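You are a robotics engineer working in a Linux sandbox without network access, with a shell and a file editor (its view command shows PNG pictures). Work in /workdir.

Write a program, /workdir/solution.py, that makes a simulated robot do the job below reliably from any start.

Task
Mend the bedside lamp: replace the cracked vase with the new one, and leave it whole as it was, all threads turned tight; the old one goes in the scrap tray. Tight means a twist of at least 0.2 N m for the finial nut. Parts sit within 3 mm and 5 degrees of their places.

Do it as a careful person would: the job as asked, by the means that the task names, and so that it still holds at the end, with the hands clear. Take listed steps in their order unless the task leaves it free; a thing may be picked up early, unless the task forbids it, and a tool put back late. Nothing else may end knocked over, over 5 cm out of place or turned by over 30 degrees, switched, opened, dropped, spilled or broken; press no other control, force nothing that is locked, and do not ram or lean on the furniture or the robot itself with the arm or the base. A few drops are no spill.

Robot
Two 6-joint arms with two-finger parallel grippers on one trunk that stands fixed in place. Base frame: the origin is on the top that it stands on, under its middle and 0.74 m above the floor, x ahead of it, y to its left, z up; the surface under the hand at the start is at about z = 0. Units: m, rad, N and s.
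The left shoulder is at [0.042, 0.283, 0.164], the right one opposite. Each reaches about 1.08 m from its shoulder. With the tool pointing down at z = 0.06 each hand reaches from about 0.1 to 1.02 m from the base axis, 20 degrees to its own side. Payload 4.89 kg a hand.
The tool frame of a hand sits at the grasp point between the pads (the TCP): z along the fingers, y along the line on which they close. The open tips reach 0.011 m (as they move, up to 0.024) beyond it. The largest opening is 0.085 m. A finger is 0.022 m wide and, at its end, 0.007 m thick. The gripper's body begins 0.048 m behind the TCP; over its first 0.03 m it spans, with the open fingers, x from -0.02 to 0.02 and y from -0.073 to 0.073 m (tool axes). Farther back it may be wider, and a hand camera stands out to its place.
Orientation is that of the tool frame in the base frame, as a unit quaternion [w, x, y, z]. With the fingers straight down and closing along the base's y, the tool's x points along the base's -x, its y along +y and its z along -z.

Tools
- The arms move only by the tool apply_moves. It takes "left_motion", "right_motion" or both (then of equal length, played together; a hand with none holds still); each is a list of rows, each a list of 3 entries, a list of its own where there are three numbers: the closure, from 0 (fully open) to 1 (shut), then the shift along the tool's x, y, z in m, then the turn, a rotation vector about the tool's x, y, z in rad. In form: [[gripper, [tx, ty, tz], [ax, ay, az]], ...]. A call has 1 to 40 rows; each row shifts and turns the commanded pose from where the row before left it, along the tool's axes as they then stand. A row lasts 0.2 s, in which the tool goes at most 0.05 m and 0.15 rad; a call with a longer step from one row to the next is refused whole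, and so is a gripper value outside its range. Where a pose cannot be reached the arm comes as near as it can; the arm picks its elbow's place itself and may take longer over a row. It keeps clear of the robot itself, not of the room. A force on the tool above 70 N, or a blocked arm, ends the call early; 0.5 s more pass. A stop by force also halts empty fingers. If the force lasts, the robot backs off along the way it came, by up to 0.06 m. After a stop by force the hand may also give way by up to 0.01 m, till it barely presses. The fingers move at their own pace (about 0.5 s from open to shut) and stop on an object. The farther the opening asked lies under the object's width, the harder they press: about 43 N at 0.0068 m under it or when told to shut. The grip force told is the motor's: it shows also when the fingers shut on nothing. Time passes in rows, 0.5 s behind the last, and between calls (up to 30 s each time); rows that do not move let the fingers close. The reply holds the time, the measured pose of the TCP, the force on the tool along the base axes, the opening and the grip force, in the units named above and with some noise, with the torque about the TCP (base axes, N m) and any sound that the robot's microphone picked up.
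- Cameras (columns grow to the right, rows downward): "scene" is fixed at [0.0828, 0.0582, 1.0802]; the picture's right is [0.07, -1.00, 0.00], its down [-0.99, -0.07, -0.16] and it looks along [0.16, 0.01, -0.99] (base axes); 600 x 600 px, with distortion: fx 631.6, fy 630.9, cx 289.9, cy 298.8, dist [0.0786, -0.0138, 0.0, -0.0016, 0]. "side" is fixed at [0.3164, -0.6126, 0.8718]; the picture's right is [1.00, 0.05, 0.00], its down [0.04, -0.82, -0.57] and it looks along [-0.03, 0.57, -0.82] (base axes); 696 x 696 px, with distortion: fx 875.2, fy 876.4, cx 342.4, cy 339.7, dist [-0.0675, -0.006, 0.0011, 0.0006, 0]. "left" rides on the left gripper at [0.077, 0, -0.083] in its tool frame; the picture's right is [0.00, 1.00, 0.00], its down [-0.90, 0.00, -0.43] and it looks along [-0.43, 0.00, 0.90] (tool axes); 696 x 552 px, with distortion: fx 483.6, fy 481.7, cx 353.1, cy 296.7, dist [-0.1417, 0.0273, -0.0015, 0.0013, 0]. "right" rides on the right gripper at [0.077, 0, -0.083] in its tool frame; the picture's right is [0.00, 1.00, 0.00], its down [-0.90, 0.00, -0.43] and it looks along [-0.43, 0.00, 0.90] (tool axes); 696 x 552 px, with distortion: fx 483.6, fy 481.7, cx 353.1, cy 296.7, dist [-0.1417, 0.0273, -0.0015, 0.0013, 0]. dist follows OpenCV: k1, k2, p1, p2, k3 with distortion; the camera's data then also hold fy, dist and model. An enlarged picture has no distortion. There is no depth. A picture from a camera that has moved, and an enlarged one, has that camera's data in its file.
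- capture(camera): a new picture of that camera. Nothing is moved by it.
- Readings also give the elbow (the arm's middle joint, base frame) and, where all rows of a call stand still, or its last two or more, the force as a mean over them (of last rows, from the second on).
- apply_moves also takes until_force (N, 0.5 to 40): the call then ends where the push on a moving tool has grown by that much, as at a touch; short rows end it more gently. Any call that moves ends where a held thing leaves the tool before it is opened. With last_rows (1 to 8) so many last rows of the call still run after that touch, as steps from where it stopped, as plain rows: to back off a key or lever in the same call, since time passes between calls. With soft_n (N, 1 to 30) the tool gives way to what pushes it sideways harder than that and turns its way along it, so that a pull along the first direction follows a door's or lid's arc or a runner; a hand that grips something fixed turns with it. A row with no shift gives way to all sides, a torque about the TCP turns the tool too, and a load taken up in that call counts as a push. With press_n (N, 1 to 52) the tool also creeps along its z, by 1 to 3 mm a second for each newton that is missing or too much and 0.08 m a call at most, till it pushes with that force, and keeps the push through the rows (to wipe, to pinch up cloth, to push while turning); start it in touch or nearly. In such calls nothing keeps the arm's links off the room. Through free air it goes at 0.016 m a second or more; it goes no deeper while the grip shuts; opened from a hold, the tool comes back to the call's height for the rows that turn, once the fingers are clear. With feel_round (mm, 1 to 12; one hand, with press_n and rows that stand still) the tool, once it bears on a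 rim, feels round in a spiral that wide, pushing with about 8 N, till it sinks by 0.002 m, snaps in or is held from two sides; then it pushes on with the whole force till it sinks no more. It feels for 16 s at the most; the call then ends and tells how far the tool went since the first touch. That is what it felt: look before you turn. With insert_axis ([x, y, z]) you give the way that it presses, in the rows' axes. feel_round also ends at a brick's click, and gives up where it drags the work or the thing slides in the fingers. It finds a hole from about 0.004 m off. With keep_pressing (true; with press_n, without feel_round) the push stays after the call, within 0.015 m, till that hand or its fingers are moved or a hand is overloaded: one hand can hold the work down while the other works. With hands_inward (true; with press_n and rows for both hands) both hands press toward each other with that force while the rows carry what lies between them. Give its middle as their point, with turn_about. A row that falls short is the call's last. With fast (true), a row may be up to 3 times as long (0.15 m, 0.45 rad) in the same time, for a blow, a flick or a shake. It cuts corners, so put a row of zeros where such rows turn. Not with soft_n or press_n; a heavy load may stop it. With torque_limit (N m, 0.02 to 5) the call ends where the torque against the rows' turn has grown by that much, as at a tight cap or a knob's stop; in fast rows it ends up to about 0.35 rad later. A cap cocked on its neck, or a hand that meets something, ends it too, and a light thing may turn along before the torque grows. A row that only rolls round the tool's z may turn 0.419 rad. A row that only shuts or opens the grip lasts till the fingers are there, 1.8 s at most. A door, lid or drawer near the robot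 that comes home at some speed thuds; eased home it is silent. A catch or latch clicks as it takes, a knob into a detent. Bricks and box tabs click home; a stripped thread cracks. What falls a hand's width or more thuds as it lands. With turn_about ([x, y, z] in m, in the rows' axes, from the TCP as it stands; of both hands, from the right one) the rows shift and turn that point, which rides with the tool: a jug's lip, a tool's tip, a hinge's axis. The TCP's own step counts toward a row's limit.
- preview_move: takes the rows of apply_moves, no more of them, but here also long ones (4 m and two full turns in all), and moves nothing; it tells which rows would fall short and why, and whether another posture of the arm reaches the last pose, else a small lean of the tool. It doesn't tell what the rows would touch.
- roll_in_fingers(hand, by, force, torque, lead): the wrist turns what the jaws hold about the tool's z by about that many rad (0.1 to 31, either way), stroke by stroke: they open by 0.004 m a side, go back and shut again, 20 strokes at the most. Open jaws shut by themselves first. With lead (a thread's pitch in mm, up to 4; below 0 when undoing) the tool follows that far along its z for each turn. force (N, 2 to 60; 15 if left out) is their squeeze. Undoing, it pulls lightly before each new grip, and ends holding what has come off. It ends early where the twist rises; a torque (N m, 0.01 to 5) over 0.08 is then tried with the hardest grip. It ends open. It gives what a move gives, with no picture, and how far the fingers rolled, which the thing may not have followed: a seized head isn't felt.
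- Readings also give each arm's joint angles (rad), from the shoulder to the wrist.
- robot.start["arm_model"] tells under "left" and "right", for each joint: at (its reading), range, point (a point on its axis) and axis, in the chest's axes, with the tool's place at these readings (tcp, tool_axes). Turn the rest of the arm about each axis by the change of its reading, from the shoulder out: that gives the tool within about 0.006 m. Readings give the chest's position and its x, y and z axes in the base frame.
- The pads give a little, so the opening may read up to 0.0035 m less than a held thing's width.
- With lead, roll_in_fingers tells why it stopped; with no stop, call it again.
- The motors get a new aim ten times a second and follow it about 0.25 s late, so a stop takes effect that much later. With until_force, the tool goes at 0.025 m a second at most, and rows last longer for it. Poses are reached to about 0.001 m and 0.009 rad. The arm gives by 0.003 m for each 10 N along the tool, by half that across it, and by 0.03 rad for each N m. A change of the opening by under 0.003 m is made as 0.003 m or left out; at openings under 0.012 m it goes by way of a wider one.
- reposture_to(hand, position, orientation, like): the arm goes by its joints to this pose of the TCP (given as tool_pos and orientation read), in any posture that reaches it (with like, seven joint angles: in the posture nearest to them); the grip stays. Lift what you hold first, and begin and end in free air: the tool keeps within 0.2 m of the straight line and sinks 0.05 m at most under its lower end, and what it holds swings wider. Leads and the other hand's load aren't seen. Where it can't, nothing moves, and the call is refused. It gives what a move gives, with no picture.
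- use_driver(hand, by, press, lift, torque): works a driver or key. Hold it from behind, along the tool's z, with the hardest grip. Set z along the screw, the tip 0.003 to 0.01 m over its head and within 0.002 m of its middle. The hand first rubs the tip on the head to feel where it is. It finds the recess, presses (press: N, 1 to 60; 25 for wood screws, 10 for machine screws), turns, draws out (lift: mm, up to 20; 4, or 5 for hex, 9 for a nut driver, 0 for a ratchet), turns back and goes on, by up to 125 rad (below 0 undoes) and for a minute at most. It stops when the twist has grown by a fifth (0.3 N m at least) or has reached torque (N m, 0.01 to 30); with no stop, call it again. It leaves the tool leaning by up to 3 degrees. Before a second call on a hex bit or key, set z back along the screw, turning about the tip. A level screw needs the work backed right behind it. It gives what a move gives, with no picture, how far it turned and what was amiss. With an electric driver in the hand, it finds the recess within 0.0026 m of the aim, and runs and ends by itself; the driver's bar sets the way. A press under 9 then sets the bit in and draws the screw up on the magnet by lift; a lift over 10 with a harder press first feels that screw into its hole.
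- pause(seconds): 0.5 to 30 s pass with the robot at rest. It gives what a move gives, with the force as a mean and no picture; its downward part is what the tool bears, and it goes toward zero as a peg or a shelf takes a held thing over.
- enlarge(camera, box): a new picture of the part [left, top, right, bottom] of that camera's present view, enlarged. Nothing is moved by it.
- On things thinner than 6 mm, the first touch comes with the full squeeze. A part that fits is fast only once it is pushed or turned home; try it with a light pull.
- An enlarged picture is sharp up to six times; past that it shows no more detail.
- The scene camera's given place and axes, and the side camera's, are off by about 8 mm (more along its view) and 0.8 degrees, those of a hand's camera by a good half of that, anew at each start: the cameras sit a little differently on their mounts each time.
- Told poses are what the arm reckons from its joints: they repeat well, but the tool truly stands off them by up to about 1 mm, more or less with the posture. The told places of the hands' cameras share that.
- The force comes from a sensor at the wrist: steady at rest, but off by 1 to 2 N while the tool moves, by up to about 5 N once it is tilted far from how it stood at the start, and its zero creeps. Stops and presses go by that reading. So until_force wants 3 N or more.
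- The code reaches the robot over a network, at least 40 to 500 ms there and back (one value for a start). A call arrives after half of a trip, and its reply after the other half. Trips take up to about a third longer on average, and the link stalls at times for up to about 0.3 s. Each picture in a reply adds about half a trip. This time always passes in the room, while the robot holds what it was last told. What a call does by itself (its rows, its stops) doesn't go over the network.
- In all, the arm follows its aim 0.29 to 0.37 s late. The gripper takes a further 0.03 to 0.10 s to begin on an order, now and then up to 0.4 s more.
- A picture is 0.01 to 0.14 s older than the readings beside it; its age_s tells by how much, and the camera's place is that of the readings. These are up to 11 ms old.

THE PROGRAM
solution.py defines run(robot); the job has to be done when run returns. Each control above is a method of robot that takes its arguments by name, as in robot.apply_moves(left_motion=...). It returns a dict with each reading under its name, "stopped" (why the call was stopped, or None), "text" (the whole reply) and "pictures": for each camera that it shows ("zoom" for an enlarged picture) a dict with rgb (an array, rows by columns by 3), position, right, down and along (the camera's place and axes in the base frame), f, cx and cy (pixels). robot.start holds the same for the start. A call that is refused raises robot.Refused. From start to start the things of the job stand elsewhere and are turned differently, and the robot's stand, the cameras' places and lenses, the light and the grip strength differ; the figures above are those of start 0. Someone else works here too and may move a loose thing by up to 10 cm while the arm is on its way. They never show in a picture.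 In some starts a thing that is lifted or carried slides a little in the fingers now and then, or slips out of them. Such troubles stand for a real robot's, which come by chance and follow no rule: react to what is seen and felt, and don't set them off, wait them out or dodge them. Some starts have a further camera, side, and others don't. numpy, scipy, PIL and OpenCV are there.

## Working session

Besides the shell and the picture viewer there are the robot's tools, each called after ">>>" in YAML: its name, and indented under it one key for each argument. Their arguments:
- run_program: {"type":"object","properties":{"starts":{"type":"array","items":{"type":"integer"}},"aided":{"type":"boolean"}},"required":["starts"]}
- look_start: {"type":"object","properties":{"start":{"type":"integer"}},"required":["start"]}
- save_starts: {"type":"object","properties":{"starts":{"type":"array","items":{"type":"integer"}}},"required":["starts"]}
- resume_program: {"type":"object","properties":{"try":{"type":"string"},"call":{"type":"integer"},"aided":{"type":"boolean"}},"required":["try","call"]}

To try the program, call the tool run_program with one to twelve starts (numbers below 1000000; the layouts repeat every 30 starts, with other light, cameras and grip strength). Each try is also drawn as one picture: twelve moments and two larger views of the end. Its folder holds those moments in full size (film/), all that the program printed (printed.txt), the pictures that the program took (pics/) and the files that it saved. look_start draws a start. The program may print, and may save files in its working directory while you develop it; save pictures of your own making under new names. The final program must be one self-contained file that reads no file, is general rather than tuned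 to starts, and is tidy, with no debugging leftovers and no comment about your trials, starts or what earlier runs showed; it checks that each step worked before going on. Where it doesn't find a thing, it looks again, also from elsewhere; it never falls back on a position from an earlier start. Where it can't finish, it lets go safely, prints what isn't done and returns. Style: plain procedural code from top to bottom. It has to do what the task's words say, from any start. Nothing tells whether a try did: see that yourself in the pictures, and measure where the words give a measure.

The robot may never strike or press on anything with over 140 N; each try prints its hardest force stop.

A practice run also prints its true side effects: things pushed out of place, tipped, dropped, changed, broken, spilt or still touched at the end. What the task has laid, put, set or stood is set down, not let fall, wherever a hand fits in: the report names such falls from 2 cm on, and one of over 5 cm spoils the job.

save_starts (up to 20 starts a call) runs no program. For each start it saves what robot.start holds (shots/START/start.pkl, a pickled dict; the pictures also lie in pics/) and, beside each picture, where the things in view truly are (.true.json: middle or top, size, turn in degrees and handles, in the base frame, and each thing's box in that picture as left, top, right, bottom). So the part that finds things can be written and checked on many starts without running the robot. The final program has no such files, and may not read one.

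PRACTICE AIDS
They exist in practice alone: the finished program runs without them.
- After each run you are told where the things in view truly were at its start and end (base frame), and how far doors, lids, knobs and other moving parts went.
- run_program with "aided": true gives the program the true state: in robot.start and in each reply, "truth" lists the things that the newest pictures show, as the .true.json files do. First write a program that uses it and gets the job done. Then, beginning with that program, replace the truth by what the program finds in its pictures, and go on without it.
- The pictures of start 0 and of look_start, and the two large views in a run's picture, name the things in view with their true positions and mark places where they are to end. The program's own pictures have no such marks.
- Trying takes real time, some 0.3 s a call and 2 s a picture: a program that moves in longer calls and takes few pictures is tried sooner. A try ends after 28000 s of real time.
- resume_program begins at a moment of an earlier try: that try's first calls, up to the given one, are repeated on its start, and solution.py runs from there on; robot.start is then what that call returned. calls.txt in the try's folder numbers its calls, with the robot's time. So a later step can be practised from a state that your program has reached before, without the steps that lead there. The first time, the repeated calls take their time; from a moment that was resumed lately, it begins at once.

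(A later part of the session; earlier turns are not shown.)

>>> run_program:
  starts: [0,1,2,3,4,5,6,7,8,9]
  aided: true

```text
start 0: the program ran to its end; ended at 841 s after 555 calls; force stops 0; side effects: none; picture: runs/017_start0/film.png
truly, at the start (base frame, m): new vase middle [0.213, 0.116, 0.043], turned 1.0 degrees; brass vase cap middle [0.325, 0.05, 0.116], turned -90.0 degrees; opal diffuser middle [0.325, 0.05, 0.158], turned -90.0 degrees; pleated bedside shade middle [0.325, 0.05, 0.161], turned -90.0 degrees; finial nut middle [0.325, 0.05, 0.224], turned -90.0 degrees; cracked vase middle [0.325, 0.05, 0.067], turned -90.0 degrees; old scrap top [0.353, -0.22, 0.004], turned -113.0 degrees; leaflet middle [0.611, 0.026, 0.133], turned -92.0 degrees; weighted lamp foot middle [0.325, 0.05, 0.109], turned -90.0 degrees
truly, at the end (base frame, m): new vase middle [0.326, 0.051, 0.067], turned 173.0 degrees; brass vase cap middle [0.326, 0.05, 0.116], turned -85.0 degrees; opal diffuser middle [0.325, 0.05, 0.158], turned -87.0 degrees; pleated bedside shade middle [0.326, 0.05, 0.161], turned -91.0 degrees; finial nut middle [0.325, 0.05, 0.224], turned 42.0 degrees; cracked vase middle [0.355, -0.219, 0.047], turned 156.0 degrees; old scrap top [0.353, -0.22, 0.004], turned -113.0 degrees; weighted lamp foot middle [0.325, 0.05, 0.109], turned -90.0 degrees; leaflet middle [0.611, 0.026, 0.133], turned -92.0 degrees
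The lamp is mended and the cracked vase is in the scrap tray.
cpu 42 heard:thud@281 thread-no:new vase@281 give_up_hold:new vase@281 restage:('new vase',)@296 set_aside-no:new vase@326 give_up_hold:new vase@326 peck:new peck:new peck:new peck:new peck:new peck:new peck:new peck:new peck:new peck:new peck:new peck:new peck:new peck:new peck:new peck:new peck:new peck:new peck:new peck:new peck:cap peck:cap peck:cap peck:cap peck:cap peck:cap peck:cap peck:cap peck:c

start 1: the program ran to its end; ended at 675 s after 446 calls; force stops 0; side effects: none; picture: runs/017_start1/film.png
truly, at the start (base frame, m): new vase middle [0.284, 0.235, 0.043], turned -161.0 degrees; brass vase cap middle [0.325, 0.0, 0.116], turned -90.0 degrees; opal diffuser middle [0.325, 0.0, 0.158], turned -90.0 degrees; pleated bedside shade middle [0.325, 0.0, 0.161], turned -90.0 degrees; finial nut middle [0.325, 0.0, 0.224], turned -90.0 degrees; cracked vase middle [0.325, 0.0, 0.067], turned -90.0 degrees; old scrap top [0.386, -0.319, 0.004], turned -113.0 degrees; leaflet middle [0.534, 0.086, 0.133], turned -89.0 degrees
truly, at the end (base frame, m): new vase middle [0.325, 0.0, 0.067], turned 70.0 degrees; brass vase cap middle [0.325, 0.001, 0.116], turned -92.0 degrees; opal diffuser middle [0.324, 0.0, 0.158], turned -104.0 degrees; pleated bedside shade middle [0.325, 0.001, 0.161], turned -94.0 degrees; finial nut middle [0.325, 0.0, 0.224], turned 58.0 degrees; cracked vase middle [0.386, -0.318, 0.047], turned 118.0 degrees; old scrap top [0.386, -0.319, 0.004], turned -113.0 degrees; weighted lamp foot middle [0.325, 0.0, 0.109], turned -90.0 degrees; leaflet middle [0.534, 0.086, 0.133], turned -89.0 degrees
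The lamp is mended and the cracked vase is in the scrap tray.
cpu 33 restage:('new vase',)@255 peck:dif peck:dif peck:dif peck:dif peck:dif peck:dif peck:dif slid:diffuser@434 thread-no:diffuser@434 T-0.20 T-0.11 T0.24 T-0.24 T-0.24

start 2: the program ran to its end; ended at 726 s after 412 calls; force stops 0; side effects: none; picture: runs/017_start2/film.png
truly, at the start (base frame, m): new vase middle [0.041, 0.115, 0.043], turned 47.0 degrees; opal diffuser middle [0.225, 0.05, 0.158], turned -90.0 degrees; pleated bedside shade middle [0.225, 0.05, 0.161], turned -90.0 degrees; finial nut middle [0.225, 0.05, 0.224], turned -90.0 degrees; cracked vase middle [0.225, 0.05, 0.067], turned -90.0 degrees; old scrap top [0.307, -0.263, 0.004], turned -85.0 degrees; leaflet middle [0.499, 0.112, 0.133], turned -95.0 degrees
truly, at the end (base frame, m): new vase middle [0.225, 0.051, 0.067], turned -36.0 degrees; opal diffuser middle [0.225, 0.05, 0.158], turned -87.0 degrees; pleated bedside shade middle [0.226, 0.05, 0.161], turned -91.0 degrees; finial nut middle [0.225, 0.05, 0.224], turned 109.0 degrees; cracked vase middle [0.309, -0.264, 0.047], turned 128.0 degrees; old scrap top [0.307, -0.263, 0.004], turned -85.0 degrees; weighted lamp foot middle [0.225, 0.05, 0.109], turned -90.0 degrees; leaflet middle [0.499, 0.112, 0.133], turned -95.0 degrees
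The lamp is mended and the cracked vase is in the scrap tray.
cpu 55 heard:thud@138 set_aside-no:finial@138 give_up_hold:finial@138 moved:finial@140 restage:('finial',)@158 slid:finial@194 moved:finial@200 restage:('new vase',)@384 peck:new T-0.20

start 3: the program ran to its end; ended at 621 s after 355 calls; force stops 0; side effects: none; picture: runs/017_start3/film.png
truly, at the start (base frame, m): new vase middle [0.328, 0.209, 0.043], turned -178.0 degrees; opal diffuser middle [0.275, 0.1, 0.158], turned -90.0 degrees; pleated bedside shade middle [0.275, 0.1, 0.161], turned -90.0 degrees; finial nut middle [0.275, 0.1, 0.224], turned -90.0 degrees; cracked vase middle [0.275, 0.1, 0.067], turned -90.0 degrees; old scrap top [0.385, -0.217, 0.004], turned -86.0 degrees; leaflet middle [0.534, 0.121, 0.133], turned -91.0 degrees; scrap tray middle [0.385, -0.217, 0.015], turned -86.0 degrees
truly, at the end (base frame, m): new vase middle [0.275, 0.101, 0.067], turned 135.0 degrees; brass vase cap middle [0.275, 0.1, 0.116], turned -79.0 degrees; opal diffuser middle [0.274, 0.1, 0.158], turned -89.0 degrees; pleated bedside shade middle [0.275, 0.1, 0.161], turned -90.0 degrees; finial nut middle [0.275, 0.1, 0.224], turned 55.0 degrees; cracked vase middle [0.386, -0.217, 0.047], turned 176.0 degrees; old scrap top [0.385, -0.217, 0.004], turned -86.0 degrees; weighted lamp foot middle [0.275, 0.1, 0.109], turned -90.0 degrees; leaflet middle [0.534, 0.121, 0.133], turned -91.0 degrees
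The lamp is mended and the cracked vase is in the scrap tray.
cpu 24 T-0.04 T-0.27 T-0.23 T-0.24

start 4: the program ran to its end; ended at 595 s after 342 calls; force stops 0; side effects: none; picture: runs/017_start4/film.png
truly, at the start (base frame, m): new vase middle [0.243, 0.144, 0.043], turned 172.0 degrees; brass vase cap middle [0.325, 0.0, 0.116], turned -90.0 degrees; opal diffuser middle [0.325, 0.0, 0.158], turned -90.0 degrees; pleated bedside shade middle [0.325, 0.0, 0.161], turned -90.0 degrees; finial nut middle [0.325, 0.0, 0.224], turned -90.0 degrees; cracked vase middle [0.325, 0.0, 0.067], turned -90.0 degrees; old scrap top [0.377, -0.208, 0.004], turned -125.0 degrees; leaflet middle [0.618, -0.032, 0.133], turned -93.0 degrees; scrap tray middle [0.377, -0.208, 0.015], turned -125.0 degrees; weighted lamp foot middle [0.325, 0.0, 0.109], turned -90.0 degrees
truly, at the end (base frame, m): new vase middle [0.325, 0.001, 0.067], turned 163.0 degrees; brass vase cap middle [0.325, 0.0, 0.116], turned -89.0 degrees; opal diffuser middle [0.325, 0.001, 0.158], turned -90.0 degrees; pleated bedside shade middle [0.325, 0.001, 0.161], turned -89.0 degrees; finial nut middle [0.325, 0.0, 0.224], turned 51.0 degrees; cracked vase middle [0.377, -0.207, 0.047], turned -176.0 degrees; old scrap top [0.377, -0.208, 0.004], turned -125.0 degrees; weighted lamp foot middle [0.325, 0.0, 0.109], turned -90.0 degrees; leaflet middle [0.618, -0.032, 0.133], turned -93.0 degrees; scrap tray middle [0.377, -0.208, 0.015], turned -125.0 degrees
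The lamp is mended and the cracked vase is in the scrap tray.
cpu 28 moved:new vase@282 seen_in_place-no:new vase@282 peck:cap T-0.22 T-0.22

start 5: the program ran to its end; ended at 582 s after 347 calls; force stops 0; side effects: none; picture: runs/017_start5/film.png
truly, at the start (base frame, m): new vase middle [0.143, 0.214, 0.043], turned 141.0 degrees; opal diffuser middle [0.275, 0.1, 0.158], turned -90.0 degrees; pleated bedside shade middle [0.275, 0.1, 0.161], turned -90.0 degrees; finial nut middle [0.275, 0.1, 0.224], turned -90.0 degrees; cracked vase middle [0.275, 0.1, 0.067], turned -90.0 degrees; old scrap top [0.4, -0.23, 0.004], turned -92.0 degrees; leaflet middle [0.586, 0.089, 0.133], turned -88.0 degrees; scrap tray middle [0.4, -0.23, 0.015], turned -92.0 degrees
truly, at the end (base frame, m): new vase middle [0.275, 0.1, 0.067], turned 101.0 degrees; brass vase cap middle [0.275, 0.101, 0.116], turned -88.0 degrees; opal diffuser middle [0.275, 0.1, 0.158], turned -90.0 degrees; pleated bedside shade middle [0.275, 0.1, 0.161], turned -90.0 degrees; finial nut middle [0.275, 0.1, 0.224], turned 53.0 degrees; cracked vase middle [0.401, -0.23, 0.047], turned 168.0 degrees; old scrap top [0.4, -0.23, 0.004], turned -92.0 degrees; weighted lamp foot middle [0.275, 0.1, 0.109], turned -90.0 degrees; leaflet middle [0.586, 0.089, 0.133], turned -88.0 degrees
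The lamp is mended and the cracked vase is in the scrap tray.
cpu 23 T-0.03 T-0.15 T-0.18

start 6: the program ran to its end; ended at 617 s after 353 calls; force stops 0; side effects: none; picture: runs/017_start6/film.png
truly, at the start (base frame, m): new vase middle [0.076, 0.211, 0.043], turned -114.0 degrees; brass vase cap middle [0.325, 0.1, 0.116], turned -90.0 degrees; opal diffuser middle [0.325, 0.1, 0.158], turned -90.0 degrees; pleated bedside shade middle [0.325, 0.1, 0.161], turned -90.0 degrees; finial nut middle [0.325, 0.1, 0.224], turned -90.0 degrees; cracked vase middle [0.325, 0.1, 0.067], turned -90.0 degrees; old scrap top [0.388, -0.121, 0.004], turned -97.0 degrees; leaflet middle [0.63, 0.014, 0.133], turned -84.0 degrees
truly, at the end (base frame, m): new vase middle [0.325, 0.1, 0.067], turned -175.0 degrees; brass vase cap middle [0.325, 0.1, 0.116], turned -101.0 degrees; opal diffuser middle [0.325, 0.1, 0.158], turned -32.0 degrees; pleated bedside shade middle [0.325, 0.1, 0.161], turned -90.0 degrees; finial nut middle [0.325, 0.1, 0.224], turned 54.0 degrees; cracked vase middle [0.389, -0.121, 0.047], turned -160.0 degrees; old scrap top [0.388, -0.121, 0.004], turned -97.0 degrees; weighted lamp foot middle [0.325, 0.1, 0.109], turned -90.0 degrees; leaflet middle [0.63, 0.014, 0.133], turned -84.0 degrees
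The lamp is mended and the cracked vase is in the scrap tray.
cpu 24 peck:new peck:new peck:new peck:cap T-0.20

start 7: the program ran to its end; ended at 224 s after 147 calls; force stops 0; side effects: none; picture: runs/017_start7/film.png
truly, at the start (base frame, m): new vase middle [0.106, 0.134, 0.043], turned -151.0 degrees; brass vase cap middle [0.275, 0.1, 0.116], turned -90.0 degrees; opal diffuser middle [0.275, 0.1, 0.158], turned -90.0 degrees; pleated bedside shade middle [0.275, 0.1, 0.161], turned -90.0 degrees; finial nut middle [0.275, 0.1, 0.224], turned -90.0 degrees; cracked vase middle [0.275, 0.1, 0.067], turned -90.0 degrees; old scrap top [0.258, -0.11, 0.004], turned -91.0 degrees; leaflet middle [0.531, 0.052, 0.133], turned -78.0 degrees
truly, at the end (base frame, m): new vase middle [0.106, 0.134, 0.043], turned -151.0 degrees; opal diffuser middle [0.275, 0.1, 0.158], turned -90.0 degrees; pleated bedside shade middle [0.275, 0.1, 0.161], turned -90.0 degrees; finial nut middle [0.275, 0.1, 0.233], turned -9.0 degrees; cracked vase middle [0.275, 0.1, 0.067], turned -90.0 degrees; old scrap top [0.258, -0.11, 0.004], turned -91.0 degrees
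Stopped: the finial is out of both hands' sight or reach. Not done: set aside the finial, set aside the shade, set aside the diffuser, set aside the cap, scrap the old vase, thread the new vase, thread the cap, thread the diffuser, thread the shade, screw on the finial
cpu 9 slid:finial@119 give_up_hold:finial@120 pick_out_finial:()@123 call_in_left:()@157

start 8: the program ran to its end; ended at 600 s after 347 calls; force stops 0; side effects: none; picture: runs/017_start8/film.png
truly, at the start (base frame, m): new vase middle [0.204, 0.221, 0.043], turned -32.0 degrees; brass vase cap middle [0.275, 0.1, 0.116], turned -90.0 degrees; opal diffuser middle [0.275, 0.1, 0.158], turned -90.0 degrees; pleated bedside shade middle [0.275, 0.1, 0.161], turned -90.0 degrees; finial nut middle [0.275, 0.1, 0.224], turned -90.0 degrees; cracked vase middle [0.275, 0.1, 0.067], turned -90.0 degrees; old scrap top [0.228, -0.107, 0.004], turned -121.0 degrees
truly, at the end (base frame, m): new vase middle [0.275, 0.1, 0.067], turned -43.0 degrees; brass vase cap middle [0.275, 0.101, 0.116], turned -89.0 degrees; opal diffuser middle [0.275, 0.1, 0.158], turned -90.0 degrees; pleated bedside shade middle [0.275, 0.101, 0.161], turned -91.0 degrees; finial nut middle [0.275, 0.1, 0.224], turned 52.0 degrees; cracked vase middle [0.229, -0.106, 0.047], turned -12.0 degrees; weighted lamp foot middle [0.275, 0.1, 0.109], turned -90.0 degrees; scrap tray middle [0.228, -0.107, 0.015], turned -121.0 degrees; leaflet middle [0.592, 0.18, 0.133], turned -88.0 degrees
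The lamp is mended and the cracked vase is in the scrap tray.
cpu 24 peck:cap peck:dif T-0.21 T-0.29

start 9: the program ran to its end; ended at 830 s after 531 calls; force stops 0; side effects: none; picture: runs/017_start9/film.png
truly, at the start (base frame, m): new vase middle [0.134, 0.016, 0.043], turned 42.0 degrees; brass vase cap middle [0.325, 0.0, 0.116], turned -90.0 degrees; opal diffuser middle [0.325, 0.0, 0.158], turned -90.0 degrees; pleated bedside shade middle [0.325, 0.0, 0.161], turned -90.0 degrees; finial nut middle [0.325, 0.0, 0.224], turned -90.0 degrees; cracked vase middle [0.325, 0.0, 0.067], turned -90.0 degrees; old scrap top [0.465, -0.339, 0.004], turned -59.0 degrees; leaflet middle [0.561, -0.004, 0.133], turned -86.0 degrees; scrap tray middle [0.465, -0.339, 0.015], turned -59.0 degrees; weighted lamp foot middle [0.325, 0.0, 0.109], turned -90.0 degrees
truly, at the end (base frame, m): new vase middle [0.324, -0.001, 0.067], turned -1.0 degrees; brass vase cap middle [0.324, -0.001, 0.116], turned -78.0 degrees; opal diffuser middle [0.324, -0.001, 0.158], turned -90.0 degrees; pleated bedside shade middle [0.324, -0.001, 0.161], turned -89.0 degrees; finial nut middle [0.324, -0.001, 0.224], turned 52.0 degrees; cracked vase middle [0.468, -0.338, 0.047], turned -106.0 degrees; old scrap top [0.465, -0.339, 0.004], turned -59.0 degrees; weighted lamp foot middle [0.324, -0.001, 0.109], turned -90.0 degrees; leaflet middle [0.561, -0.004, 0.133], turned -86.0 degrees
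The lamp is mended and the cracked vase is in the scrap tray.
cpu 37 peck:new peck:new peck:new peck:new peck:new peck:new peck:new peck:new peck:new peck:new peck:new peck:new peck:new peck:new peck:new peck:new peck:new peck:new peck:new peck:new peck:cap peck:cap peck:cap peck:cap peck:cap peck:cap peck:cap moved:finial@664 seen_in_place-no:finial@664 restage:('finial',)@670 T-0.20 T-0.25
```

```bash
cd /workdir/runs && for s in 5 3; do echo == $s; awk '/> screw_on/{f=1} f' 017_start$s/log.txt | cut -c1-190 | tail -52; done
```

```text
== 5
 471.2     #304 r [0.2744, 0.1002, 0.2499, 3.7345, 0.0031] F[-0.3, -0.1, 0.3] T-0.01 w0.0266 
 473.4     #305 r [0.2748, 0.1, 0.2432, 3.7427, -0.0025] F[0.0, 0.2, 1.2] T-0.01 w0.0266 STOP[stopped in row 7 (right hand): the force on the tool changed by as muc] 
 473.4   lower right 0.020 -> True
 478.1     #306 r [0.275, 0.0996, 0.2418, -1.8718, -0.0012] F[-0.4, -0.3, 3.8] T0.04 w0.0266 
 479.1     #307 r [0.275, 0.0996, 0.2418, -1.869, -0.0012] F[0.0, 0.6, -1.7] T-0.01 w0.0266 
 480.1     #308 r [0.275, 0.0996, 0.2418, -1.8674, -0.0012] F[0.7, 0.6, -7.7] T-0.01 w0.0266 
 481.1     #309 r [0.275, 0.0996, 0.2418, -1.8674, -0.0012] F[-0.4, -0.4, -0.5] T0.01 w0.0266 
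 481.1   on_thread  -> True
 485.4     #310 r [0.275, 0.0997, 0.2416, 3.7402, -0.0037] F[0.1, 0.0, 1.0] T0.0 w0.0382 
 487.0     #311 r [0.2749, 0.0997, 0.2418, 3.7364, -0.0037] F[-0.3, 0.3, 1.2] T-0.01 w0.0266 
 493.4     #312 r [0.2751, 0.0999, 0.2403, -1.8646, 0.0016] F[-0.3, -0.2, 0.5] T0.02 w0.0266 
 497.6     #313 r [0.2751, 0.1001, 0.2405, 3.7427, -0.0006] F[0.1, -0.1, 0.1] T0.0 w0.0382 
 499.7     #314 r [0.2751, 0.1, 0.2407, 3.7383, -0.0025] F[0.1, -0.1, 0.7] T-0.01 w0.0266 
 506.3     #315 r [0.2749, 0.1002, 0.2392, -1.8602, -0.002] F[0.0, -0.1, 0.2] T0.01 w0.0266 
 510.4     #316 r [0.2749, 0.1002, 0.2389, 3.7427, -0.0019] F[-0.1, 0.3, 0.5] T0.01 w0.0382 
 512.0     #317 r [0.275, 0.1002, 0.2396, 3.7364, -0.0019] F[0.5, -0.1, 0.3] T0.02 w0.0263 
 518.4     #318 r [0.275, 0.1, 0.2385, -1.8602, -0.0016] F[0.0, 0.0, 0.7] T0.03 w0.0263 
 522.6     #319 r [0.275, 0.1002, 0.2383, 3.7408, 0.0044] F[0.0, 0.3, 0.4] T-0.01 w0.0374 
 524.2     #320 r [0.2751, 0.1001, 0.2385, 3.7364, 0.0044] F[0.5, -0.7, 0.8] T0.0 w0.0266 
 530.7     #321 r [0.2751, 0.1004, 0.2369, -1.8646, 0.0028] F[0.2, -0.5, 3.2] T0.04 w0.0266 
 534.9     #322 r [0.2749, 0.0997, 0.236, 3.7427, 0.0032] F[-0.4, 0.3, 0.3] T0.02 w0.0385 
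 536.5     #323 r [0.275, 0.0998, 0.2374, 3.7383, 0.0] F[-1.6, 0.7, 0.6] T-0.01 w0.0263 
 543.1     #324 r [0.275, 0.0997, 0.2358, -1.8618, 0.0016] F[-0.3, -0.3, 0.5] T0.05 w0.0263 
 547.1     #325 r [0.2748, 0.0998, 0.2353, 3.7364, 0.0027] F[0.0, -0.1, 0.2] T0.0 w0.0382 
 548.7     #326 r [0.2749, 0.1, 0.2357, 3.732, 0.0002] F[-0.6, 0.5, 0.9] T-0.02 w0.0259 
 552.7     #327 r [0.275, 0.1003, 0.235, 0.7751, 0.0011] F[-0.2, 0.2, 0.4] T-0.24 w0.0259 STOP[stopped in row 16 (right hand): the torque grew by the amount asked; t] 
 552.7   > tighten 0.234
 554.2      #328 r [0.275, 0.1003, 0.235, 0.7877, 0.0011] F[0.0, 0.1, 0.3] T0.01 w0.0382 
 555.8      #329 r [0.2752, 0.1001, 0.2349, 0.7877, 0.0011] F[0.0, 0.2, 0.6] T0.0 w0.0259 
 558.4      #330 r [0.2753, 0.1002, 0.2349, 0.715, 0.0019] F[-0.1, 0.1, 0.9] T-0.03 w0.0259 STOP[stopped in row 5 (right hand): the torque grew by the amount asked; th] 
 558.4   tighten  -> False
 561.2     #331 r [0.2755, 0.1003, 0.2346, 3.7446, 0.0] F[0.1, 0.1, 0.2] T-0.01 w0.0382 
 562.8     #332 r [0.2755, 0.1002, 0.2347, 3.7408, 0.0] F[0.5, -0.5, 1.2] T-0.01 w0.0266 
 564.0     #333 r [0.2755, 0.1002, 0.2346, 3.7257, 0.0] F[-0.2, 0.4, 0.4] T-0.21 w0.0263 STOP[stopped in row 2 (right hand): the torque grew by the amount asked; th] 
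 564.0   > tighten 0.234
 565.4      #334 r [0.2755, 0.1002, 0.2346, 3.7383, 0.0] F[-0.2, 0.1, 0.2] T0.02 w0.0382 
 567.0      #335 r [0.2755, 0.1002, 0.2347, 3.7364, 0.0] F[-0.3, 1.3, 0.4] T0.09 w0.0259 
 568.2      #336 r [0.2755, 0.1002, 0.2347, 3.7237, 0.0] F[-0.4, 0.2, 0.6] T-0.15 w0.0263 STOP[stopped in row 3 (right hand): the torque grew by the amount asked; th] 
 568.2   tighten  -> False
 569.7     #337 r [0.2755, 0.1002, 0.2346, 3.7446, 0.0] F[-0.4, -0.1, 0.2] T0.01 w0.0382 
 571.2     #338 r [0.2755, 0.1002, 0.2348, 3.7427, 0.0] F[0.0, -0.3, 1.5] T-0.09 w0.0259 
 572.2     #339 r [0.2755, 0.1002, 0.2347, 3.7301, 0.0] F[-0.2, 0.3, 0.1] T-0.31 w0.0259 STOP[stopped in row 2 (right hand): the torque grew by the amount asked; th] 
 572.2   > tighten 0.234
 573.6      #340 r [0.2755, 0.1002, 0.2347, 3.7402, 0.0] F[-0.1, -0.1, 0.3] T0.01 w0.0382 
 575.2      #341 r [0.2755, 0.1002, 0.2348, 3.7402, 0.0] F[-0.4, 0.6, 0.1] T0.07 w0.0259 
 576.6      #342 r [0.2755, 0.1002, 0.2348, 3.7136, 0.0] F[-0.3, -0.2, 0.8] T-0.18 w0.0263 STOP[stopped in row 3 (right hand): the torque grew by the amount asked; th] 
 578.0     #343 r [0.2755, 0.1002, 0.2348, 3.7155, 0.0] F[-0.4, 0.2, 0.5] T0.01 w0.0500 
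 579.7     #345 r [0.2751, 0.0999, 0.3148, 3.7155, 0.0] F[0.0, 0.1, 0.2] T-0.02 w0.0500 
 579.7     view65 #346
 579.7     rod finial ev 0.72 match 0.69 dz -1.9
 579.7   on_rod finial view65 -> True
 581.6   #347 r [0.2753, 0.0999, 0.3949, 3.7155, 0.0] F[0.0, 0.2, 0.0] T-0.02 w0.0500 
== 3
 512.8     #312 r [0.2739, 0.1006, 0.2422, 3.7402, -0.0025] F[0.4, -0.5, 0.4] T0.02 w0.0380 
 514.5     #313 r [0.2742, 0.1002, 0.2422, 3.7383, -0.0019] F[1.7, -2.9, 0.5] T0.01 w0.0268 
 521.1     #314 r [0.2746, 0.1002, 0.2408, -1.8602, 0.0028] F[3.1, -1.9, 3.8] T0.04 w0.0268 
 525.8     #315 r [0.2737, 0.1006, 0.2404, 3.7465, -0.0013] F[0.7, -0.7, 0.6] T0.0 w0.0380 
 527.5     #316 r [0.2741, 0.1002, 0.2404, 3.7446, -0.0038] F[1.8, -2.5, 0.3] T0.01 w0.0268 
 534.2     #317 r [0.2743, 0.1002, 0.2391, -1.8646, 0.0028] F[2.8, -2.2, 0.5] T0.06 w0.0268 
 538.6     #318 r [0.2737, 0.1007, 0.2386, 3.749, -0.0013] F[0.4, -0.9, 0.4] T0.02 w0.0380 
 540.4     #319 r [0.274, 0.1002, 0.2389, 3.7465, -0.0013] F[0.2, -0.8, 0.4] T0.01 w0.0268 
 547.1     #320 r [0.2745, 0.1001, 0.2377, -1.869, 0.0028] F[2.8, -2.2, 0.8] T0.05 w0.0268 
 551.4     #321 r [0.2741, 0.1004, 0.2378, 3.7446, -0.0019] F[0.6, -0.5, 0.4] T0.01 w0.0380 
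 553.2     #322 r [0.2742, 0.1002, 0.2379, 3.7446, -0.0019] F[1.4, -1.8, 0.7] T0.01 w0.0268 
 559.9     #323 r [0.2743, 0.0999, 0.2367, -1.859, -0.0004] F[3.1, -2.0, 0.6] T0.06 w0.0268 
 564.0     #324 r [0.2736, 0.1003, 0.2361, 3.7446, -0.0013] F[0.9, -0.5, 0.4] T0.03 w0.0376 
 565.7     #325 r [0.274, 0.0999, 0.2365, 3.7446, -0.0013] F[0.4, -0.8, 0.5] T0.0 w0.0265 
 572.4     #326 r [0.2744, 0.0999, 0.235, -1.8662, 0.0028] F[2.9, -1.8, 0.9] T0.05 w0.0265 
 576.7     #327 r [0.2734, 0.1005, 0.2351, 3.7446, -0.0019] F[0.4, -0.6, 0.5] T0.03 w0.0380 
 578.5     #328 r [0.2737, 0.1001, 0.2353, 3.7446, -0.0038] F[1.5, -2.5, 0.7] T0.03 w0.0259 
 582.6     #329 r [0.2747, 0.1006, 0.2348, 0.767, 0.0019] F[-0.6, -1.4, 1.0] T-0.24 w0.0259 STOP[stopped in row 17 (right hand): the torque grew by the amount asked; t] 
 582.6   > tighten 0.234
 584.2      #330 r [0.2747, 0.1006, 0.2348, 0.784, 0.0018] F[0.3, -0.9, 0.5] T0.03 w0.0380 
 585.9      #331 r [0.2747, 0.1006, 0.2345, 0.784, 0.0018] F[-0.3, -1.2, 2.5] T0.02 w0.0259 
 587.7      #332 r [0.2746, 0.1005, 0.2345, 0.7321, 0.0019] F[0.1, -0.8, 0.4] T-0.04 w0.0259 STOP[stopped in row 4 (right hand): the torque grew by the amount asked; th] 
 587.7   tighten  -> False
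 590.6     #333 r [0.2747, 0.1007, 0.2343, 3.7465, 0.0006] F[0.4, -0.3, 0.7] T0.02 w0.0380 
 592.3     #334 r [0.2747, 0.1006, 0.2344, 3.7446, 0.0006] F[0.3, -1.7, 1.5] T-0.04 w0.0268 
 593.4     #335 r [0.2748, 0.1006, 0.2344, 3.7218, 0.0] F[0.9, -0.8, 0.5] T-0.27 w0.0265 STOP[stopped in row 2 (right hand): the torque grew by the amount asked; th] 
 593.4   > tighten 0.234
 594.9      #336 r [0.2748, 0.1006, 0.2344, 3.7364, 0.0] F[0.5, -0.6, 0.5] T0.02 w0.0383 
 596.6      #337 r [0.2748, 0.1006, 0.2345, 3.7364, 0.0006] F[0.5, -1.7, 2.0] T-0.08 w0.0265 
 598.0      #338 r [0.2748, 0.1006, 0.2345, 3.7174, 0.0006] F[0.5, 0.1, 0.2] T-0.27 w0.0265 STOP[stopped in row 4 (right hand): the torque grew by the amount asked; th] 
 598.0   tighten  -> False
 599.5     #339 r [0.2747, 0.1006, 0.2344, 3.7554, 0.0006] F[0.2, -0.7, 0.5] T0.0 w0.0383 
 601.2     #340 r [0.2747, 0.1006, 0.2345, 3.7554, 0.0006] F[0.4, -0.8, 0.8] T0.0 w0.0265 
 602.3     #341 r [0.2748, 0.1006, 0.2345, 3.7345, 0.0006] F[0.0, -0.2, 0.5] T-0.23 w0.0265 STOP[stopped in row 2 (right hand): the torque grew by the amount asked; th] 
 602.3   > tighten 0.234
 603.8      #342 r [0.2747, 0.1006, 0.2344, 3.749, 0.0006] F[0.0, -0.2, 0.2] T0.02 w0.0380 
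 605.5      #343 r [0.2748, 0.1006, 0.2346, 3.749, 0.0006] F[0.1, -0.8, 1.1] T0.0 w0.0265 
 606.8      #344 r [0.2748, 0.1006, 0.2345, 3.7364, 0.0] F[0.1, -0.5, 0.5] T-0.23 w0.0265 STOP[stopped in row 3 (right hand): the torque grew by the amount asked; th] 
 606.8   tighten  -> False
 608.4     #345 r [0.2748, 0.1006, 0.2345, 3.7509, 0.0] F[0.8, 0.0, 0.2] T0.03 w0.0380 
 610.1     #346 r [0.2748, 0.1006, 0.2346, 3.7509, 0.0] F[0.6, -0.4, 0.4] T0.05 w0.0265 
 611.2     #347 r [0.2748, 0.1006, 0.2346, 3.732, 0.0] F[0.3, -0.2, 0.2] T-0.24 w0.0265 STOP[stopped in row 2 (right hand): the torque grew by the amount asked; th] 
 611.2   > tighten 0.234
 612.7      #348 r [0.2748, 0.1006, 0.2346, 3.7446, 0.0] F[0.5, -1.1, 0.2] T0.02 w0.0380 
 614.4      #349 r [0.2748, 0.1006, 0.2347, 3.7465, 0.0] F[0.4, -0.4, 0.2] T0.05 w0.0265 
 615.8      #350 r [0.2748, 0.1006, 0.2347, 3.7237, 0.0] F[0.7, -0.5, 0.2] T-0.24 w0.0265 STOP[stopped in row 4 (right hand): the torque grew by the amount asked; th] 
 617.3     #351 r [0.2748, 0.1006, 0.2346, 3.7383, 0.0] F[0.8, -1.2, 0.4] T0.01 w0.0500 
 618.9     #353 r [0.275, 0.1006, 0.3146, 3.7383, -0.0019] F[0.4, -0.5, -0.1] T0.01 w0.0500 
 618.9     view68 #354
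 618.9     rod finial ev 0.73 match 0.73 dz -1.4
 618.9   on_rod finial view68 -> True
 620.9   #355 r [0.2748, 0.1007, 0.3947, 3.7383, -0.0019] F[0.4, -0.7, 0.0] T0.02 w0.0500 
```

```bash
cd /workdir/runs && awk '/> unscrew/{f=1} f' 017_start7/log.txt | cut -c1-190 | sed -n '1,200p' | tail -100 | head -75
```

```text
 114.7      #68 r [0.275, 0.1004, 0.2451, 3.732, 0.0025] F[0.2, -0.5, -1.9] T-0.01 w0.0269 
 115.6      #69 r [0.2748, 0.1006, 0.2467, 3.732, 0.0025] F[0.2, -0.4, -2.0] T-0.02 w0.0269 
 115.6    on_thread  -> False
 118.7      #70 r [0.2751, 0.1004, 0.2595, 3.732, 0.0025] F[-0.3, -0.5, -0.8] T-0.01 w0.0269 
 119.5    #71 r [0.2752, 0.1006, 0.2741, 3.732, 0.0025] F[0.2, -0.2, -1.1] T-0.01 w0.0273 
 119.5    view10 #72
 119.5  still_held right -> True err [-0.1, 0.6, 4.9] tilt 0 SLID [ 0.9 -0.2 26.4]
 120.5    #73 r [0.275, 0.1007, 0.277, 3.732, 0.0025] F[-0.5, -0.7, -0.8] T0.0 w0.0000 STOP[stopped in row 1 (right hand): the held thing left the tool; the comma] 
 120.5  still_held right -> False err [-0.3, 0.7, 7.8] tilt 0
 120.5  > give_up_hold right
 122.2     #74 r [0.275, 0.1007, 0.2769, 3.732, 0.0025] F[-0.4, -0.8, -0.9] T0.0 w0.0853 
 123.3     #76 r [0.2749, 0.1004, 0.3569, 3.732, 0.0019] F[0.2, 0.1, -0.5] T-0.02 w0.0853 
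 123.3  > take_from_table finial
 123.3   > pick_out_finial 
 123.3    route [0.2893, 0.1425, 0.2929, 1.2393, -0.4] -> [0.29]
 128.2      #78 r [0.2897, 0.1426, 0.2935, 1.2368, -0.3991] F[1.6, -0.4, 1.0] T-0.08 w0.0853 
 128.2      view11 #79
 128.2   > locate right finial
 128.2    route [0.2816, 0.1209, 0.3109, 1.2399, -0.3] -> [0.31]
 129.4      #81 r [0.2811, 0.1204, 0.3102, 1.2414, -0.3025] F[0.5, 0.8, 0.9] T-0.01 w0.0853 
 129.4      view12 #82
 129.4    recognise finial (view12) -> None
 129.4    inspect right finial -> None err [-0.4, 0.7, -218.0] tilt 0
 129.4    route [0.265, 0.1158, 0.3606, 2.1399, -0.3] -> [0.36]
 131.8      #84 r [0.2656, 0.1167, 0.361, 2.1434, -0.3028] F[-0.5, -0.5, 0.5] T0.02 w0.0853 
 131.8      view13 #85
 131.8    recognise finial (view13) -> None
 131.8    route [0.46, -0.36, 0.48, 0.0, -0.4] -> [0.48]
 136.2      #87 r [0.4577, -0.3616, 0.4794, -0.0035, -0.3968] F[2.5, -1.0, -1.5] T0.01 w0.0853 
 136.2      view14 #88
 136.2    route [0.36, -0.1, 0.5, 0.0, -0.4] -> [0.5]
 138.8      #90 r [0.3591, -0.0995, 0.4982, 0.0055, -0.4007] F[2.7, -1.1, -1.4] T-0.02 w0.0853 
 138.8      view15 #91
 138.8    route [0.24, 0.16, 0.44, 1.2, -0.1] -> [0.44]
 141.8      #93 r [0.2422, 0.1609, 0.4403, 1.1978, -0.1032] F[0.5, 0.1, -0.2] T-0.02 w0.0853 
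 141.8      view16 #94
 141.8    recognise finial (view14,view15,view16) -> None
 141.8    route [0.2, 0.05, 0.45, 2.2, 0.0] -> [0.45]
 144.6      #96 r [0.1997, 0.0497, 0.4494, 2.1973, 0.0054] F[-0.1, -0.2, -0.5] T0.01 w0.0853 
 144.6      view17 #97
 144.6    route [0.33, 0.1, 0.45, 0.6, 0.0] -> [0.45]
 148.2      #99 r [0.3298, 0.1, 0.4493, 0.5948, -0.0019] F[0.3, -0.3, -0.1] T0.0 w0.0853 
 148.2      view18 #100
 148.2    route [0.42, -0.25, 0.42, 1.2, -0.2] -> [0.42]
 151.3      #102 r [0.4219, -0.2493, 0.4205, 1.2051, -0.2] F[0.4, 0.4, -0.3] T0.01 w0.0853 
 151.3      view19 #103
 151.3    route [0.45, -0.3, 0.45, -1.8, 0.0] -> [0.45]
 157.0      #105 r [0.4502, -0.2995, 0.4496, -1.8018, -0.0028] F[0.0, -0.5, -0.4] T-0.01 w0.0853 
 157.0      view20 #106
 157.0    recognise finial (view17,view18,view19,..4) -> None
 157.0   locate  -> None err [-0.4, 0.7, -218.0] tilt 0
 157.0   > call_in_left 
 157.0    route [0.5698, -0.3167, 0.4641, 0.45, 0.0] -> [0.46]
 161.8      #108 r [0.5696, -0.317, 0.464, 0.454, -0.0039] F[0.8, -0.2, -0.1] T0.0 w0.0853 
 164.1      #109 r [0.5385, -0.6227, 0.4653, -0.1561, 0.006] F[0.0, -0.7, -0.4] T-0.01 w0.0853 
 170.0      #110 l [0.5569, 0.5735, 0.4633, 0.05, -0.002] F[0.2, 0.0, -0.1] T-0.02 w0.0853 
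 170.0    route [0.2241, 0.0859, 0.2518, 0.2755, 0.0] -> [0.25]
 174.9      #112 l [0.2248, 0.085, 0.2507, 0.2747, 0.0023] F[0.4, 1.0, 1.1] T-0.01 w0.0853 
 174.9      view21 #113
 174.9    route [0.3024, 0.145, 0.2518, -2.1245, 0.0] -> [0.25]
 179.8      #115 l [0.3024, 0.1461, 0.2522, -2.1194, 0.0035] F[0.0, -0.3, 0.4] T-0.01 w0.0853 
 179.8      view22 #116
 179.8   > locate left finial
 179.8    route [0.2875, 0.0836, 0.3109, -0.9235, -0.3] -> [0.31]
 182.9      #118 l [0.2869, 0.083, 0.3117, -0.9275, -0.2997] F[0.7, 0.5, 0.1] T0.02 w0.0853 
 182.9      view23 #119
 182.9    recognise finial (view23) -> None
 182.9    inspect left finial -> None err [-0.4, 0.7, -218.0] tilt 0
 182.9    route [0.2926, 0.1003, 0.3606, -0.0235, -0.3] -> [0.36]
 185.5      #121 l [0.2928, 0.1009, 0.3597, -0.0214, -0.303] F[0.4, 0.7, -0.3] T0.05 w0.0853 
 185.5      view24 #122
 185.5    recognise finial (view24) -> None
 185.5    route [0.46, 0.36, 0.48, -0.0, -0.4] -> [0.48]
 189.2      #124 l [0.46, 0.3587, 0.4807, -0.0024, -0.4007] F[0.3, -0.1, -0.2] T0.02 w0.0853 
 189.2      view25 #125
```

```bash
cd /workdir/runs && grep -n "calibrate_on\|still_held\|^ *[0-9.]* *> \|MOVED\|seen_in\|on_rod\|heard" 017_start0/log.txt | cut -c1-170 | head -90; grep -h "torque grew" 017_start5/calls.txt | head -2; head -3 017_start5/calls.txt
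```

```text
1:   0.0 > survey 
15:  16.6  > calibrate_on_lamp ([0.3264, 0.0524, 0.113],ax[0.0, 0.0, 1.0])
31:  34.9  calibrate_on_lamp  -> True mount [-0.8 -3.8  1.9 -7.4  0.6  1.3] lamp [0.32525644 0.05067175 0.        ]
35:  34.9 > bring finial set_aside
36:  34.9  > take_from_rod finial
41:  40.2   on_rod finial view9 -> True
44:  46.6   > unscrew 
92: 130.5  still_held right -> True err [1.1, 0.2, 1.0] tilt 1
93: 130.5  > set_aside finial
97: 135.7   still_held right -> True err [-0.3, -0.6, 1.4] tilt 1
105: 143.7   seen_in_place finial (view12) -> True err [0.7, 1.2, -0.0] tilt 0
106: 143.7 > bring shade set_aside
107: 143.7  > take_from_rod shade
112: 146.7   on_rod shade view13 -> True
121: 159.3  still_held right -> True err [-0.3, 0.5, 0.5] tilt 0
122: 159.3  > set_aside shade
126: 164.3   still_held right -> True err [-0.0, 1.1, 0.1] tilt 0
134: 172.0   seen_in_place shade (view16) -> True err [-0.0, 0.9, -0.0] tilt 0
135: 172.0 > bring diffuser set_aside
136: 172.0  > take_from_rod diffuser
141: 175.8   on_rod diffuser view17 -> True
148: 186.0  still_held right -> True err [-0.4, -0.1, 0.1] tilt 0
149: 186.0  > set_aside diffuser
153: 190.9   still_held right -> True err [0.7, 0.3, 0.0] tilt 0
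161: 199.2   seen_in_place diffuser (view20) -> True err [0.7, 0.5, 0.0] tilt 0
162: 199.2 > bring cap set_aside
163: 199.2  > take_from_rod cap
168: 202.7   on_rod cap view21 -> True
175: 212.7  still_held right -> True err [1.0, 0.4, -0.7] tilt 0
176: 212.7  > set_aside cap
180: 217.3   still_held right -> True err [-0.2, 0.5, 0.0] tilt 0
188: 225.5   seen_in_place cap (view24) -> True err [0.3, 0.1, 0.0] tilt 0
189: 225.5 > bring old vase scrap
190: 225.5  > take_from_rod old vase
195: 228.5   on_rod old vase view25 -> True
201: 239.0  still_held right -> True err [0.3, 0.6, 0.1] tilt 0
202: 239.0  > scrap old vase
206: 245.1   still_held right -> True err [-0.1, 0.1, 0.3] tilt 0
209: 245.1   seen_in_place tray (view28) -> True
212: 247.4   still_held right -> True err [0.3, -0.2, 0.3] tilt 0
219: 256.0 > bring new vase thread
220: 256.0  > take_from_table new vase
221: 256.0   > locate right new vase
233: 264.9   seen_in_place new vase (view31,view32) -> True err [0.2, 0.5, -0.5] tilt 0
237: 269.4   seen_in_place new vase (view31,view32,view33) -> True err [0.2, 0.5, -0.5] tilt 0
244: 276.6  still_held right -> True err [-0.3, 0.4, -0.1] tilt 0
245: 276.6  > thread new vase
247: 281.6     #173 r [0.2274, 0.1012, 0.2243, 1.5918, 0.6788] F[-0.5, -0.5, 0.4] T-0.04 w0.0000 STOP[stopped in row 7 (right hand): the held thing left the tool; the com
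249: 281.6  > give_up_hold right
252: 284.8  > take_from_table new vase
253: 284.8   > locate right new vase
269: 296.0   > restage right new vase view36
274: 302.9    seen_in_place new vase (view36,view38) -> True err [20.1, 1.8, 1.7] tilt 95
278: 307.4    seen_in_place new vase (view36,view38,view39) -> True err [20.4, 1.7, 1.7] tilt 95
285: 314.4    still_held right -> True err [20.9, 1.2, 2.3] tilt 95
286: 314.4    > set_aside new vase right
290: 322.3     still_held right -> True err [-0.3, 2.1, 21.3] tilt 176
295: 326.3    > give_up_hold right
300: 330.2   > locate right new vase
312: 337.0   seen_in_place new vase (view42,view43) -> True err [-1.7, -2.3, -0.5] tilt 178
316: 341.4   seen_in_place new vase (view42,view43,view44) -> True err [-1.9, -2.2, -0.5] tilt 178
324: 348.9  still_held right -> True err [-1.8, -0.5, -0.4] tilt 179
325: 348.9  > thread new vase
329: 355.9   still_held right -> True err [-1.4, -1.0, 0.0] tilt 180
337: 362.8   still_held right -> True err [-1.1, -1.5, -0.5] tilt 180
356: 381.2   still_held right -> True err [-1.6, -1.3, -0.6] tilt 180
380: 404.7   still_held right -> True err [-1.5, -1.6, -1.1] tilt 179
401: 425.4   still_held right -> True err [-1.1, -1.3, -0.4] tilt 180
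422: 446.1   still_held right -> True err [-1.9, -0.8, -0.6] tilt 179
442: 465.5   still_held right -> True err [-0.9, -1.2, -0.8] tilt 180
465: 487.9   still_held right -> True err [-1.3, -1.5, -0.2] tilt 179
481: 504.2   still_held right -> True err [-1.3, -1.1, -0.8] tilt 179
485: 508.0   still_held right -> True err [-1.3, -1.0, -1.2] tilt 179
492: 518.5   on_rod new vase view57 -> True
493: 518.5 > bring cap thread
494: 518.5  > take_from_table cap
495: 518.5   > locate right cap
507: 525.4   seen_in_place cap (view58,view59) -> True err [0.4, 0.4, 0.0] tilt 0
511: 529.7   seen_in_place cap (view58,view59,view60) -> True err [0.3, 0.3, 0.0] tilt 0
517: 535.6  still_held right -> True err [-0.0, 0.4, 0.2] tilt 0
518: 535.6  > thread cap
522: 540.1   still_held right -> True err [0.4, 0.1, 0.8] tilt 4
531: 547.9   still_held right -> True err [-0.1, 0.2, 0.6] tilt 4
555: 571.9   still_held right -> True err [-0.1, 0.2, 0.4] tilt 4
575: 591.1   still_held right -> True err [-0.0, 0.0, 0.4] tilt 4
600: 615.7   still_held right -> True err [-0.3, 0.3, 0.5] tilt 4
616: 630.8   still_held right -> True err [-0.2, 0.3, -0.1] tilt 5
623: 639.7   on_rod cap view69 -> True
624: 639.7 > bring diffuser thread
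625: 639.7  > take_from_table diffuser
1 0.2 s preview_move
2 2.4 s apply_moves
3 7.6 s apply_moves
```

```bash
cd /workdir/runs && for s in 0 1 2 3 4 5 6 7 8 9; do grep "calibrate_on_lamp  ->" 017_start$s/log.txt | cut -c1-170; done; awk '/> thread new vase/{f=1} f' 017_start9/log.txt | cut -c1-150 | head -40
```

```text
  34.9  calibrate_on_lamp  -> True mount [-0.8 -3.8  1.9 -7.4  0.6  1.3] lamp [0.32525644 0.05067175 0.        ]
  31.4  calibrate_on_lamp  -> True mount [-3.9 -5.2 -3.7 -6.   2.9 -0.3] lamp [0.32472686 0.00055366 0.        ]
  36.6  calibrate_on_lamp  -> True mount [-9.5 -3.7 -3.1 -4.3  4.4  2.7] lamp [0.22531781 0.05046404 0.        ]
  37.3  calibrate_on_lamp  -> True mount [ 1.5  0.1  1.5 -0.3  4.1  0.3] lamp [0.27426331 0.10053191 0.        ]
  37.0  calibrate_on_lamp  -> True mount [-3.5 -5.4  0.6  1.9  7.8  6.2] lamp [ 3.24705502e-01 -1.11825492e-05  0.00000000e+00]
  36.0  calibrate_on_lamp  -> True mount [ 2.3 -1.9 -5.1 -4.9  0.4  0.7] lamp [0.27476117 0.099966   0.        ]
  37.6  calibrate_on_lamp  -> True mount [-2.7 -1.2 -0.7 -5.4  1.9  2.7] lamp [0.32461833 0.10000249 0.        ]
  31.6  calibrate_on_lamp  -> True mount [-0.6  0.4 -2.8 -4.8 -5.6 -6.5] lamp [0.27469889 0.10024498 0.        ]
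  37.5  calibrate_on_lamp  -> True mount [ 5.3 -1.3 10.1 -6.7  7.  10.2] lamp [0.27493859 0.09980167 0.        ]
  36.8  calibrate_on_lamp  -> True mount [ 1.  -6.9  0.9 -8.2  8.7 -0.7] lamp [ 3.24981193e-01 -8.44604078e-05  0.00000000e+00]
 299.0  > thread new vase
 299.0   route [0.3248, -0.0061, 0.281, 1.5346, 0.683] -> [0.36, 0.28]
 305.4     #177 r [0.324, -0.0061, 0.2828, 1.5354, 0.6807] F[-0.2, -1.7, -0.9] T-0.03 w0.0560 
 305.4     view36 #178
 305.4   still_held right -> True err [0.1, -2.1, 1.3] tilt 0
 305.4     view37 #179
 307.6     #180 r [0.3247, -0.0041, 0.2819, 1.5274, 0.6869] F[0.2, -2.0, -0.7] T0.01 w0.0560 
 309.4     #181 r [0.3248, -0.0037, 0.2567, 1.5363, 0.6869] F[0.7, -1.4, -0.5] T0.06 w0.0560 
 310.5     #182 r [0.325, -0.0045, 0.2576, 1.5363, 0.6789] F[0.5, -1.4, -1.0] T0.05 w0.0560 
 311.5     #183 r [0.324, -0.0048, 0.257, 1.5363, 0.6869] F[0.5, -1.6, -0.7] T0.04 w0.0560 
 312.6     #184 r [0.325, -0.0037, 0.257, 1.5369, 0.6747] F[0.2, -1.6, -0.7] T0.02 w0.0560 
 314.8     #185 r [0.3251, -0.0035, 0.2506, 1.5354, 0.678] F[0.7, -1.8, 1.6] T0.05 w0.0560 STOP[stopped in row 7 (right hand): the force on the tool c
 314.8   lower right 0.014 -> True
 315.8     #186 r [0.3251, -0.0036, 0.2571, 1.5354, 0.678] F[0.6, -1.8, -1.2] T0.04 w0.0560 
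 315.8     view38 #187
 315.8   still_held right -> True err [0.2, -1.6, -0.4] tilt 1
 317.5     #188 r [0.3245, -0.0059, 0.2568, 1.5363, 0.6869] F[0.5, -1.6, -0.6] T0.03 w0.0560 
 318.6     #189 r [0.3241, -0.0047, 0.2572, 1.535, 0.6838] F[0.3, -1.6, -0.8] T0.02 w0.0560 
 319.6     #190 r [0.3246, -0.0053, 0.2569, 1.535, 0.6838] F[0.3, -1.7, -0.6] T0.02 w0.0560 
 321.8     #191 r [0.3245, -0.0057, 0.2497, 1.535, 0.6838] F[0.4, -1.8, -0.6] T0.03 w0.0560 STOP[stopped in row 7 (right hand): the force on the tool 
 321.8   lower right 0.014 -> True
 322.9     #192 r [0.3247, -0.0056, 0.2569, 1.535, 0.6838] F[0.1, -2.1, -1.5] T0.0 w0.0560 
 323.9     #193 r [0.3248, -0.0034, 0.2575, 1.535, 0.6838] F[0.4, -2.2, -0.8] T0.02 w0.0560 
 325.0     #194 r [0.3243, -0.0021, 0.2573, 1.5278, 0.6749] F[0.2, -2.0, -1.1] T0.01 w0.0560 
 326.1     #195 r [0.3249, -0.0031, 0.2564, 1.5355, 0.6851] F[0.3, -2.0, -0.8] T0.01 w0.0560 
 327.1     #196 r [0.3249, -0.003, 0.2569, 1.535, 0.6838] F[0.4, -2.1, -0.7] T0.02 w0.0560 
 329.4     #197 r [0.3246, -0.0028, 0.2505, 1.535, 0.6838] F[0.4, -2.1, 1.1] T0.02 w0.0560 STOP[stopped in row 8 (right hand): the force on the tool c
 329.4   lower right 0.014 -> True
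 330.4     #198 r [0.3245, -0.0027, 0.2565, 1.5355, 0.6824] F[0.1, -1.7, -1.0] T0.0 w0.0560 
 331.5     #199 r [0.3253, -0.0048, 0.2572, 1.535, 0.6838] F[0.1, -1.9, -1.0] T0.0 w0.0560 
 332.5     #200 r [0.3253, -0.0048, 0.2572, 1.535, 0.6838] F[0.1, -1.8, -0.7] T0.0 w0.0560 
 334.7     #201 r [0.3258, -0.005, 0.2503, 1.5353, 0.6852] F[0.2, -2.0, -1.0] T0.02 w0.0560 STOP[stopped in row 7 (right hand): the force on the tool 
 334.7   lower right 0.014 -> True
 335.8     #202 r [0.3257, -0.005, 0.257, 1.5355, 0.6824] F[0.2, -1.7, -1.7] T0.01 w0.0560 
 335.8     view39 #203
 335.8   still_held right -> True err [-0.2, -2.0, 0.5] tilt 0
 337.5     #204 r [0.3234, -0.0047, 0.2578, 1.5355, 0.6824] F[0.4, -1.6, -1.3] T0.02 w0.0560 
 338.5     #205 r [0.3235, -0.0042, 0.2561, 1.5355, 0.6824] F[0.4, -2.1, -1.2] T0.02 w0.0560 
 339.6     #206 r [0.3238, -0.0051, 0.2571, 1.5353, 0.6852] F[0.6, -1.7, -1.0] T0.04 w0.0560 
 340.6     #207 r [0.3238, -0.005, 0.2566, 1.5274, 0.6806] F[0.1, -1.9, -0.7] T0.01 w0.0560 
```

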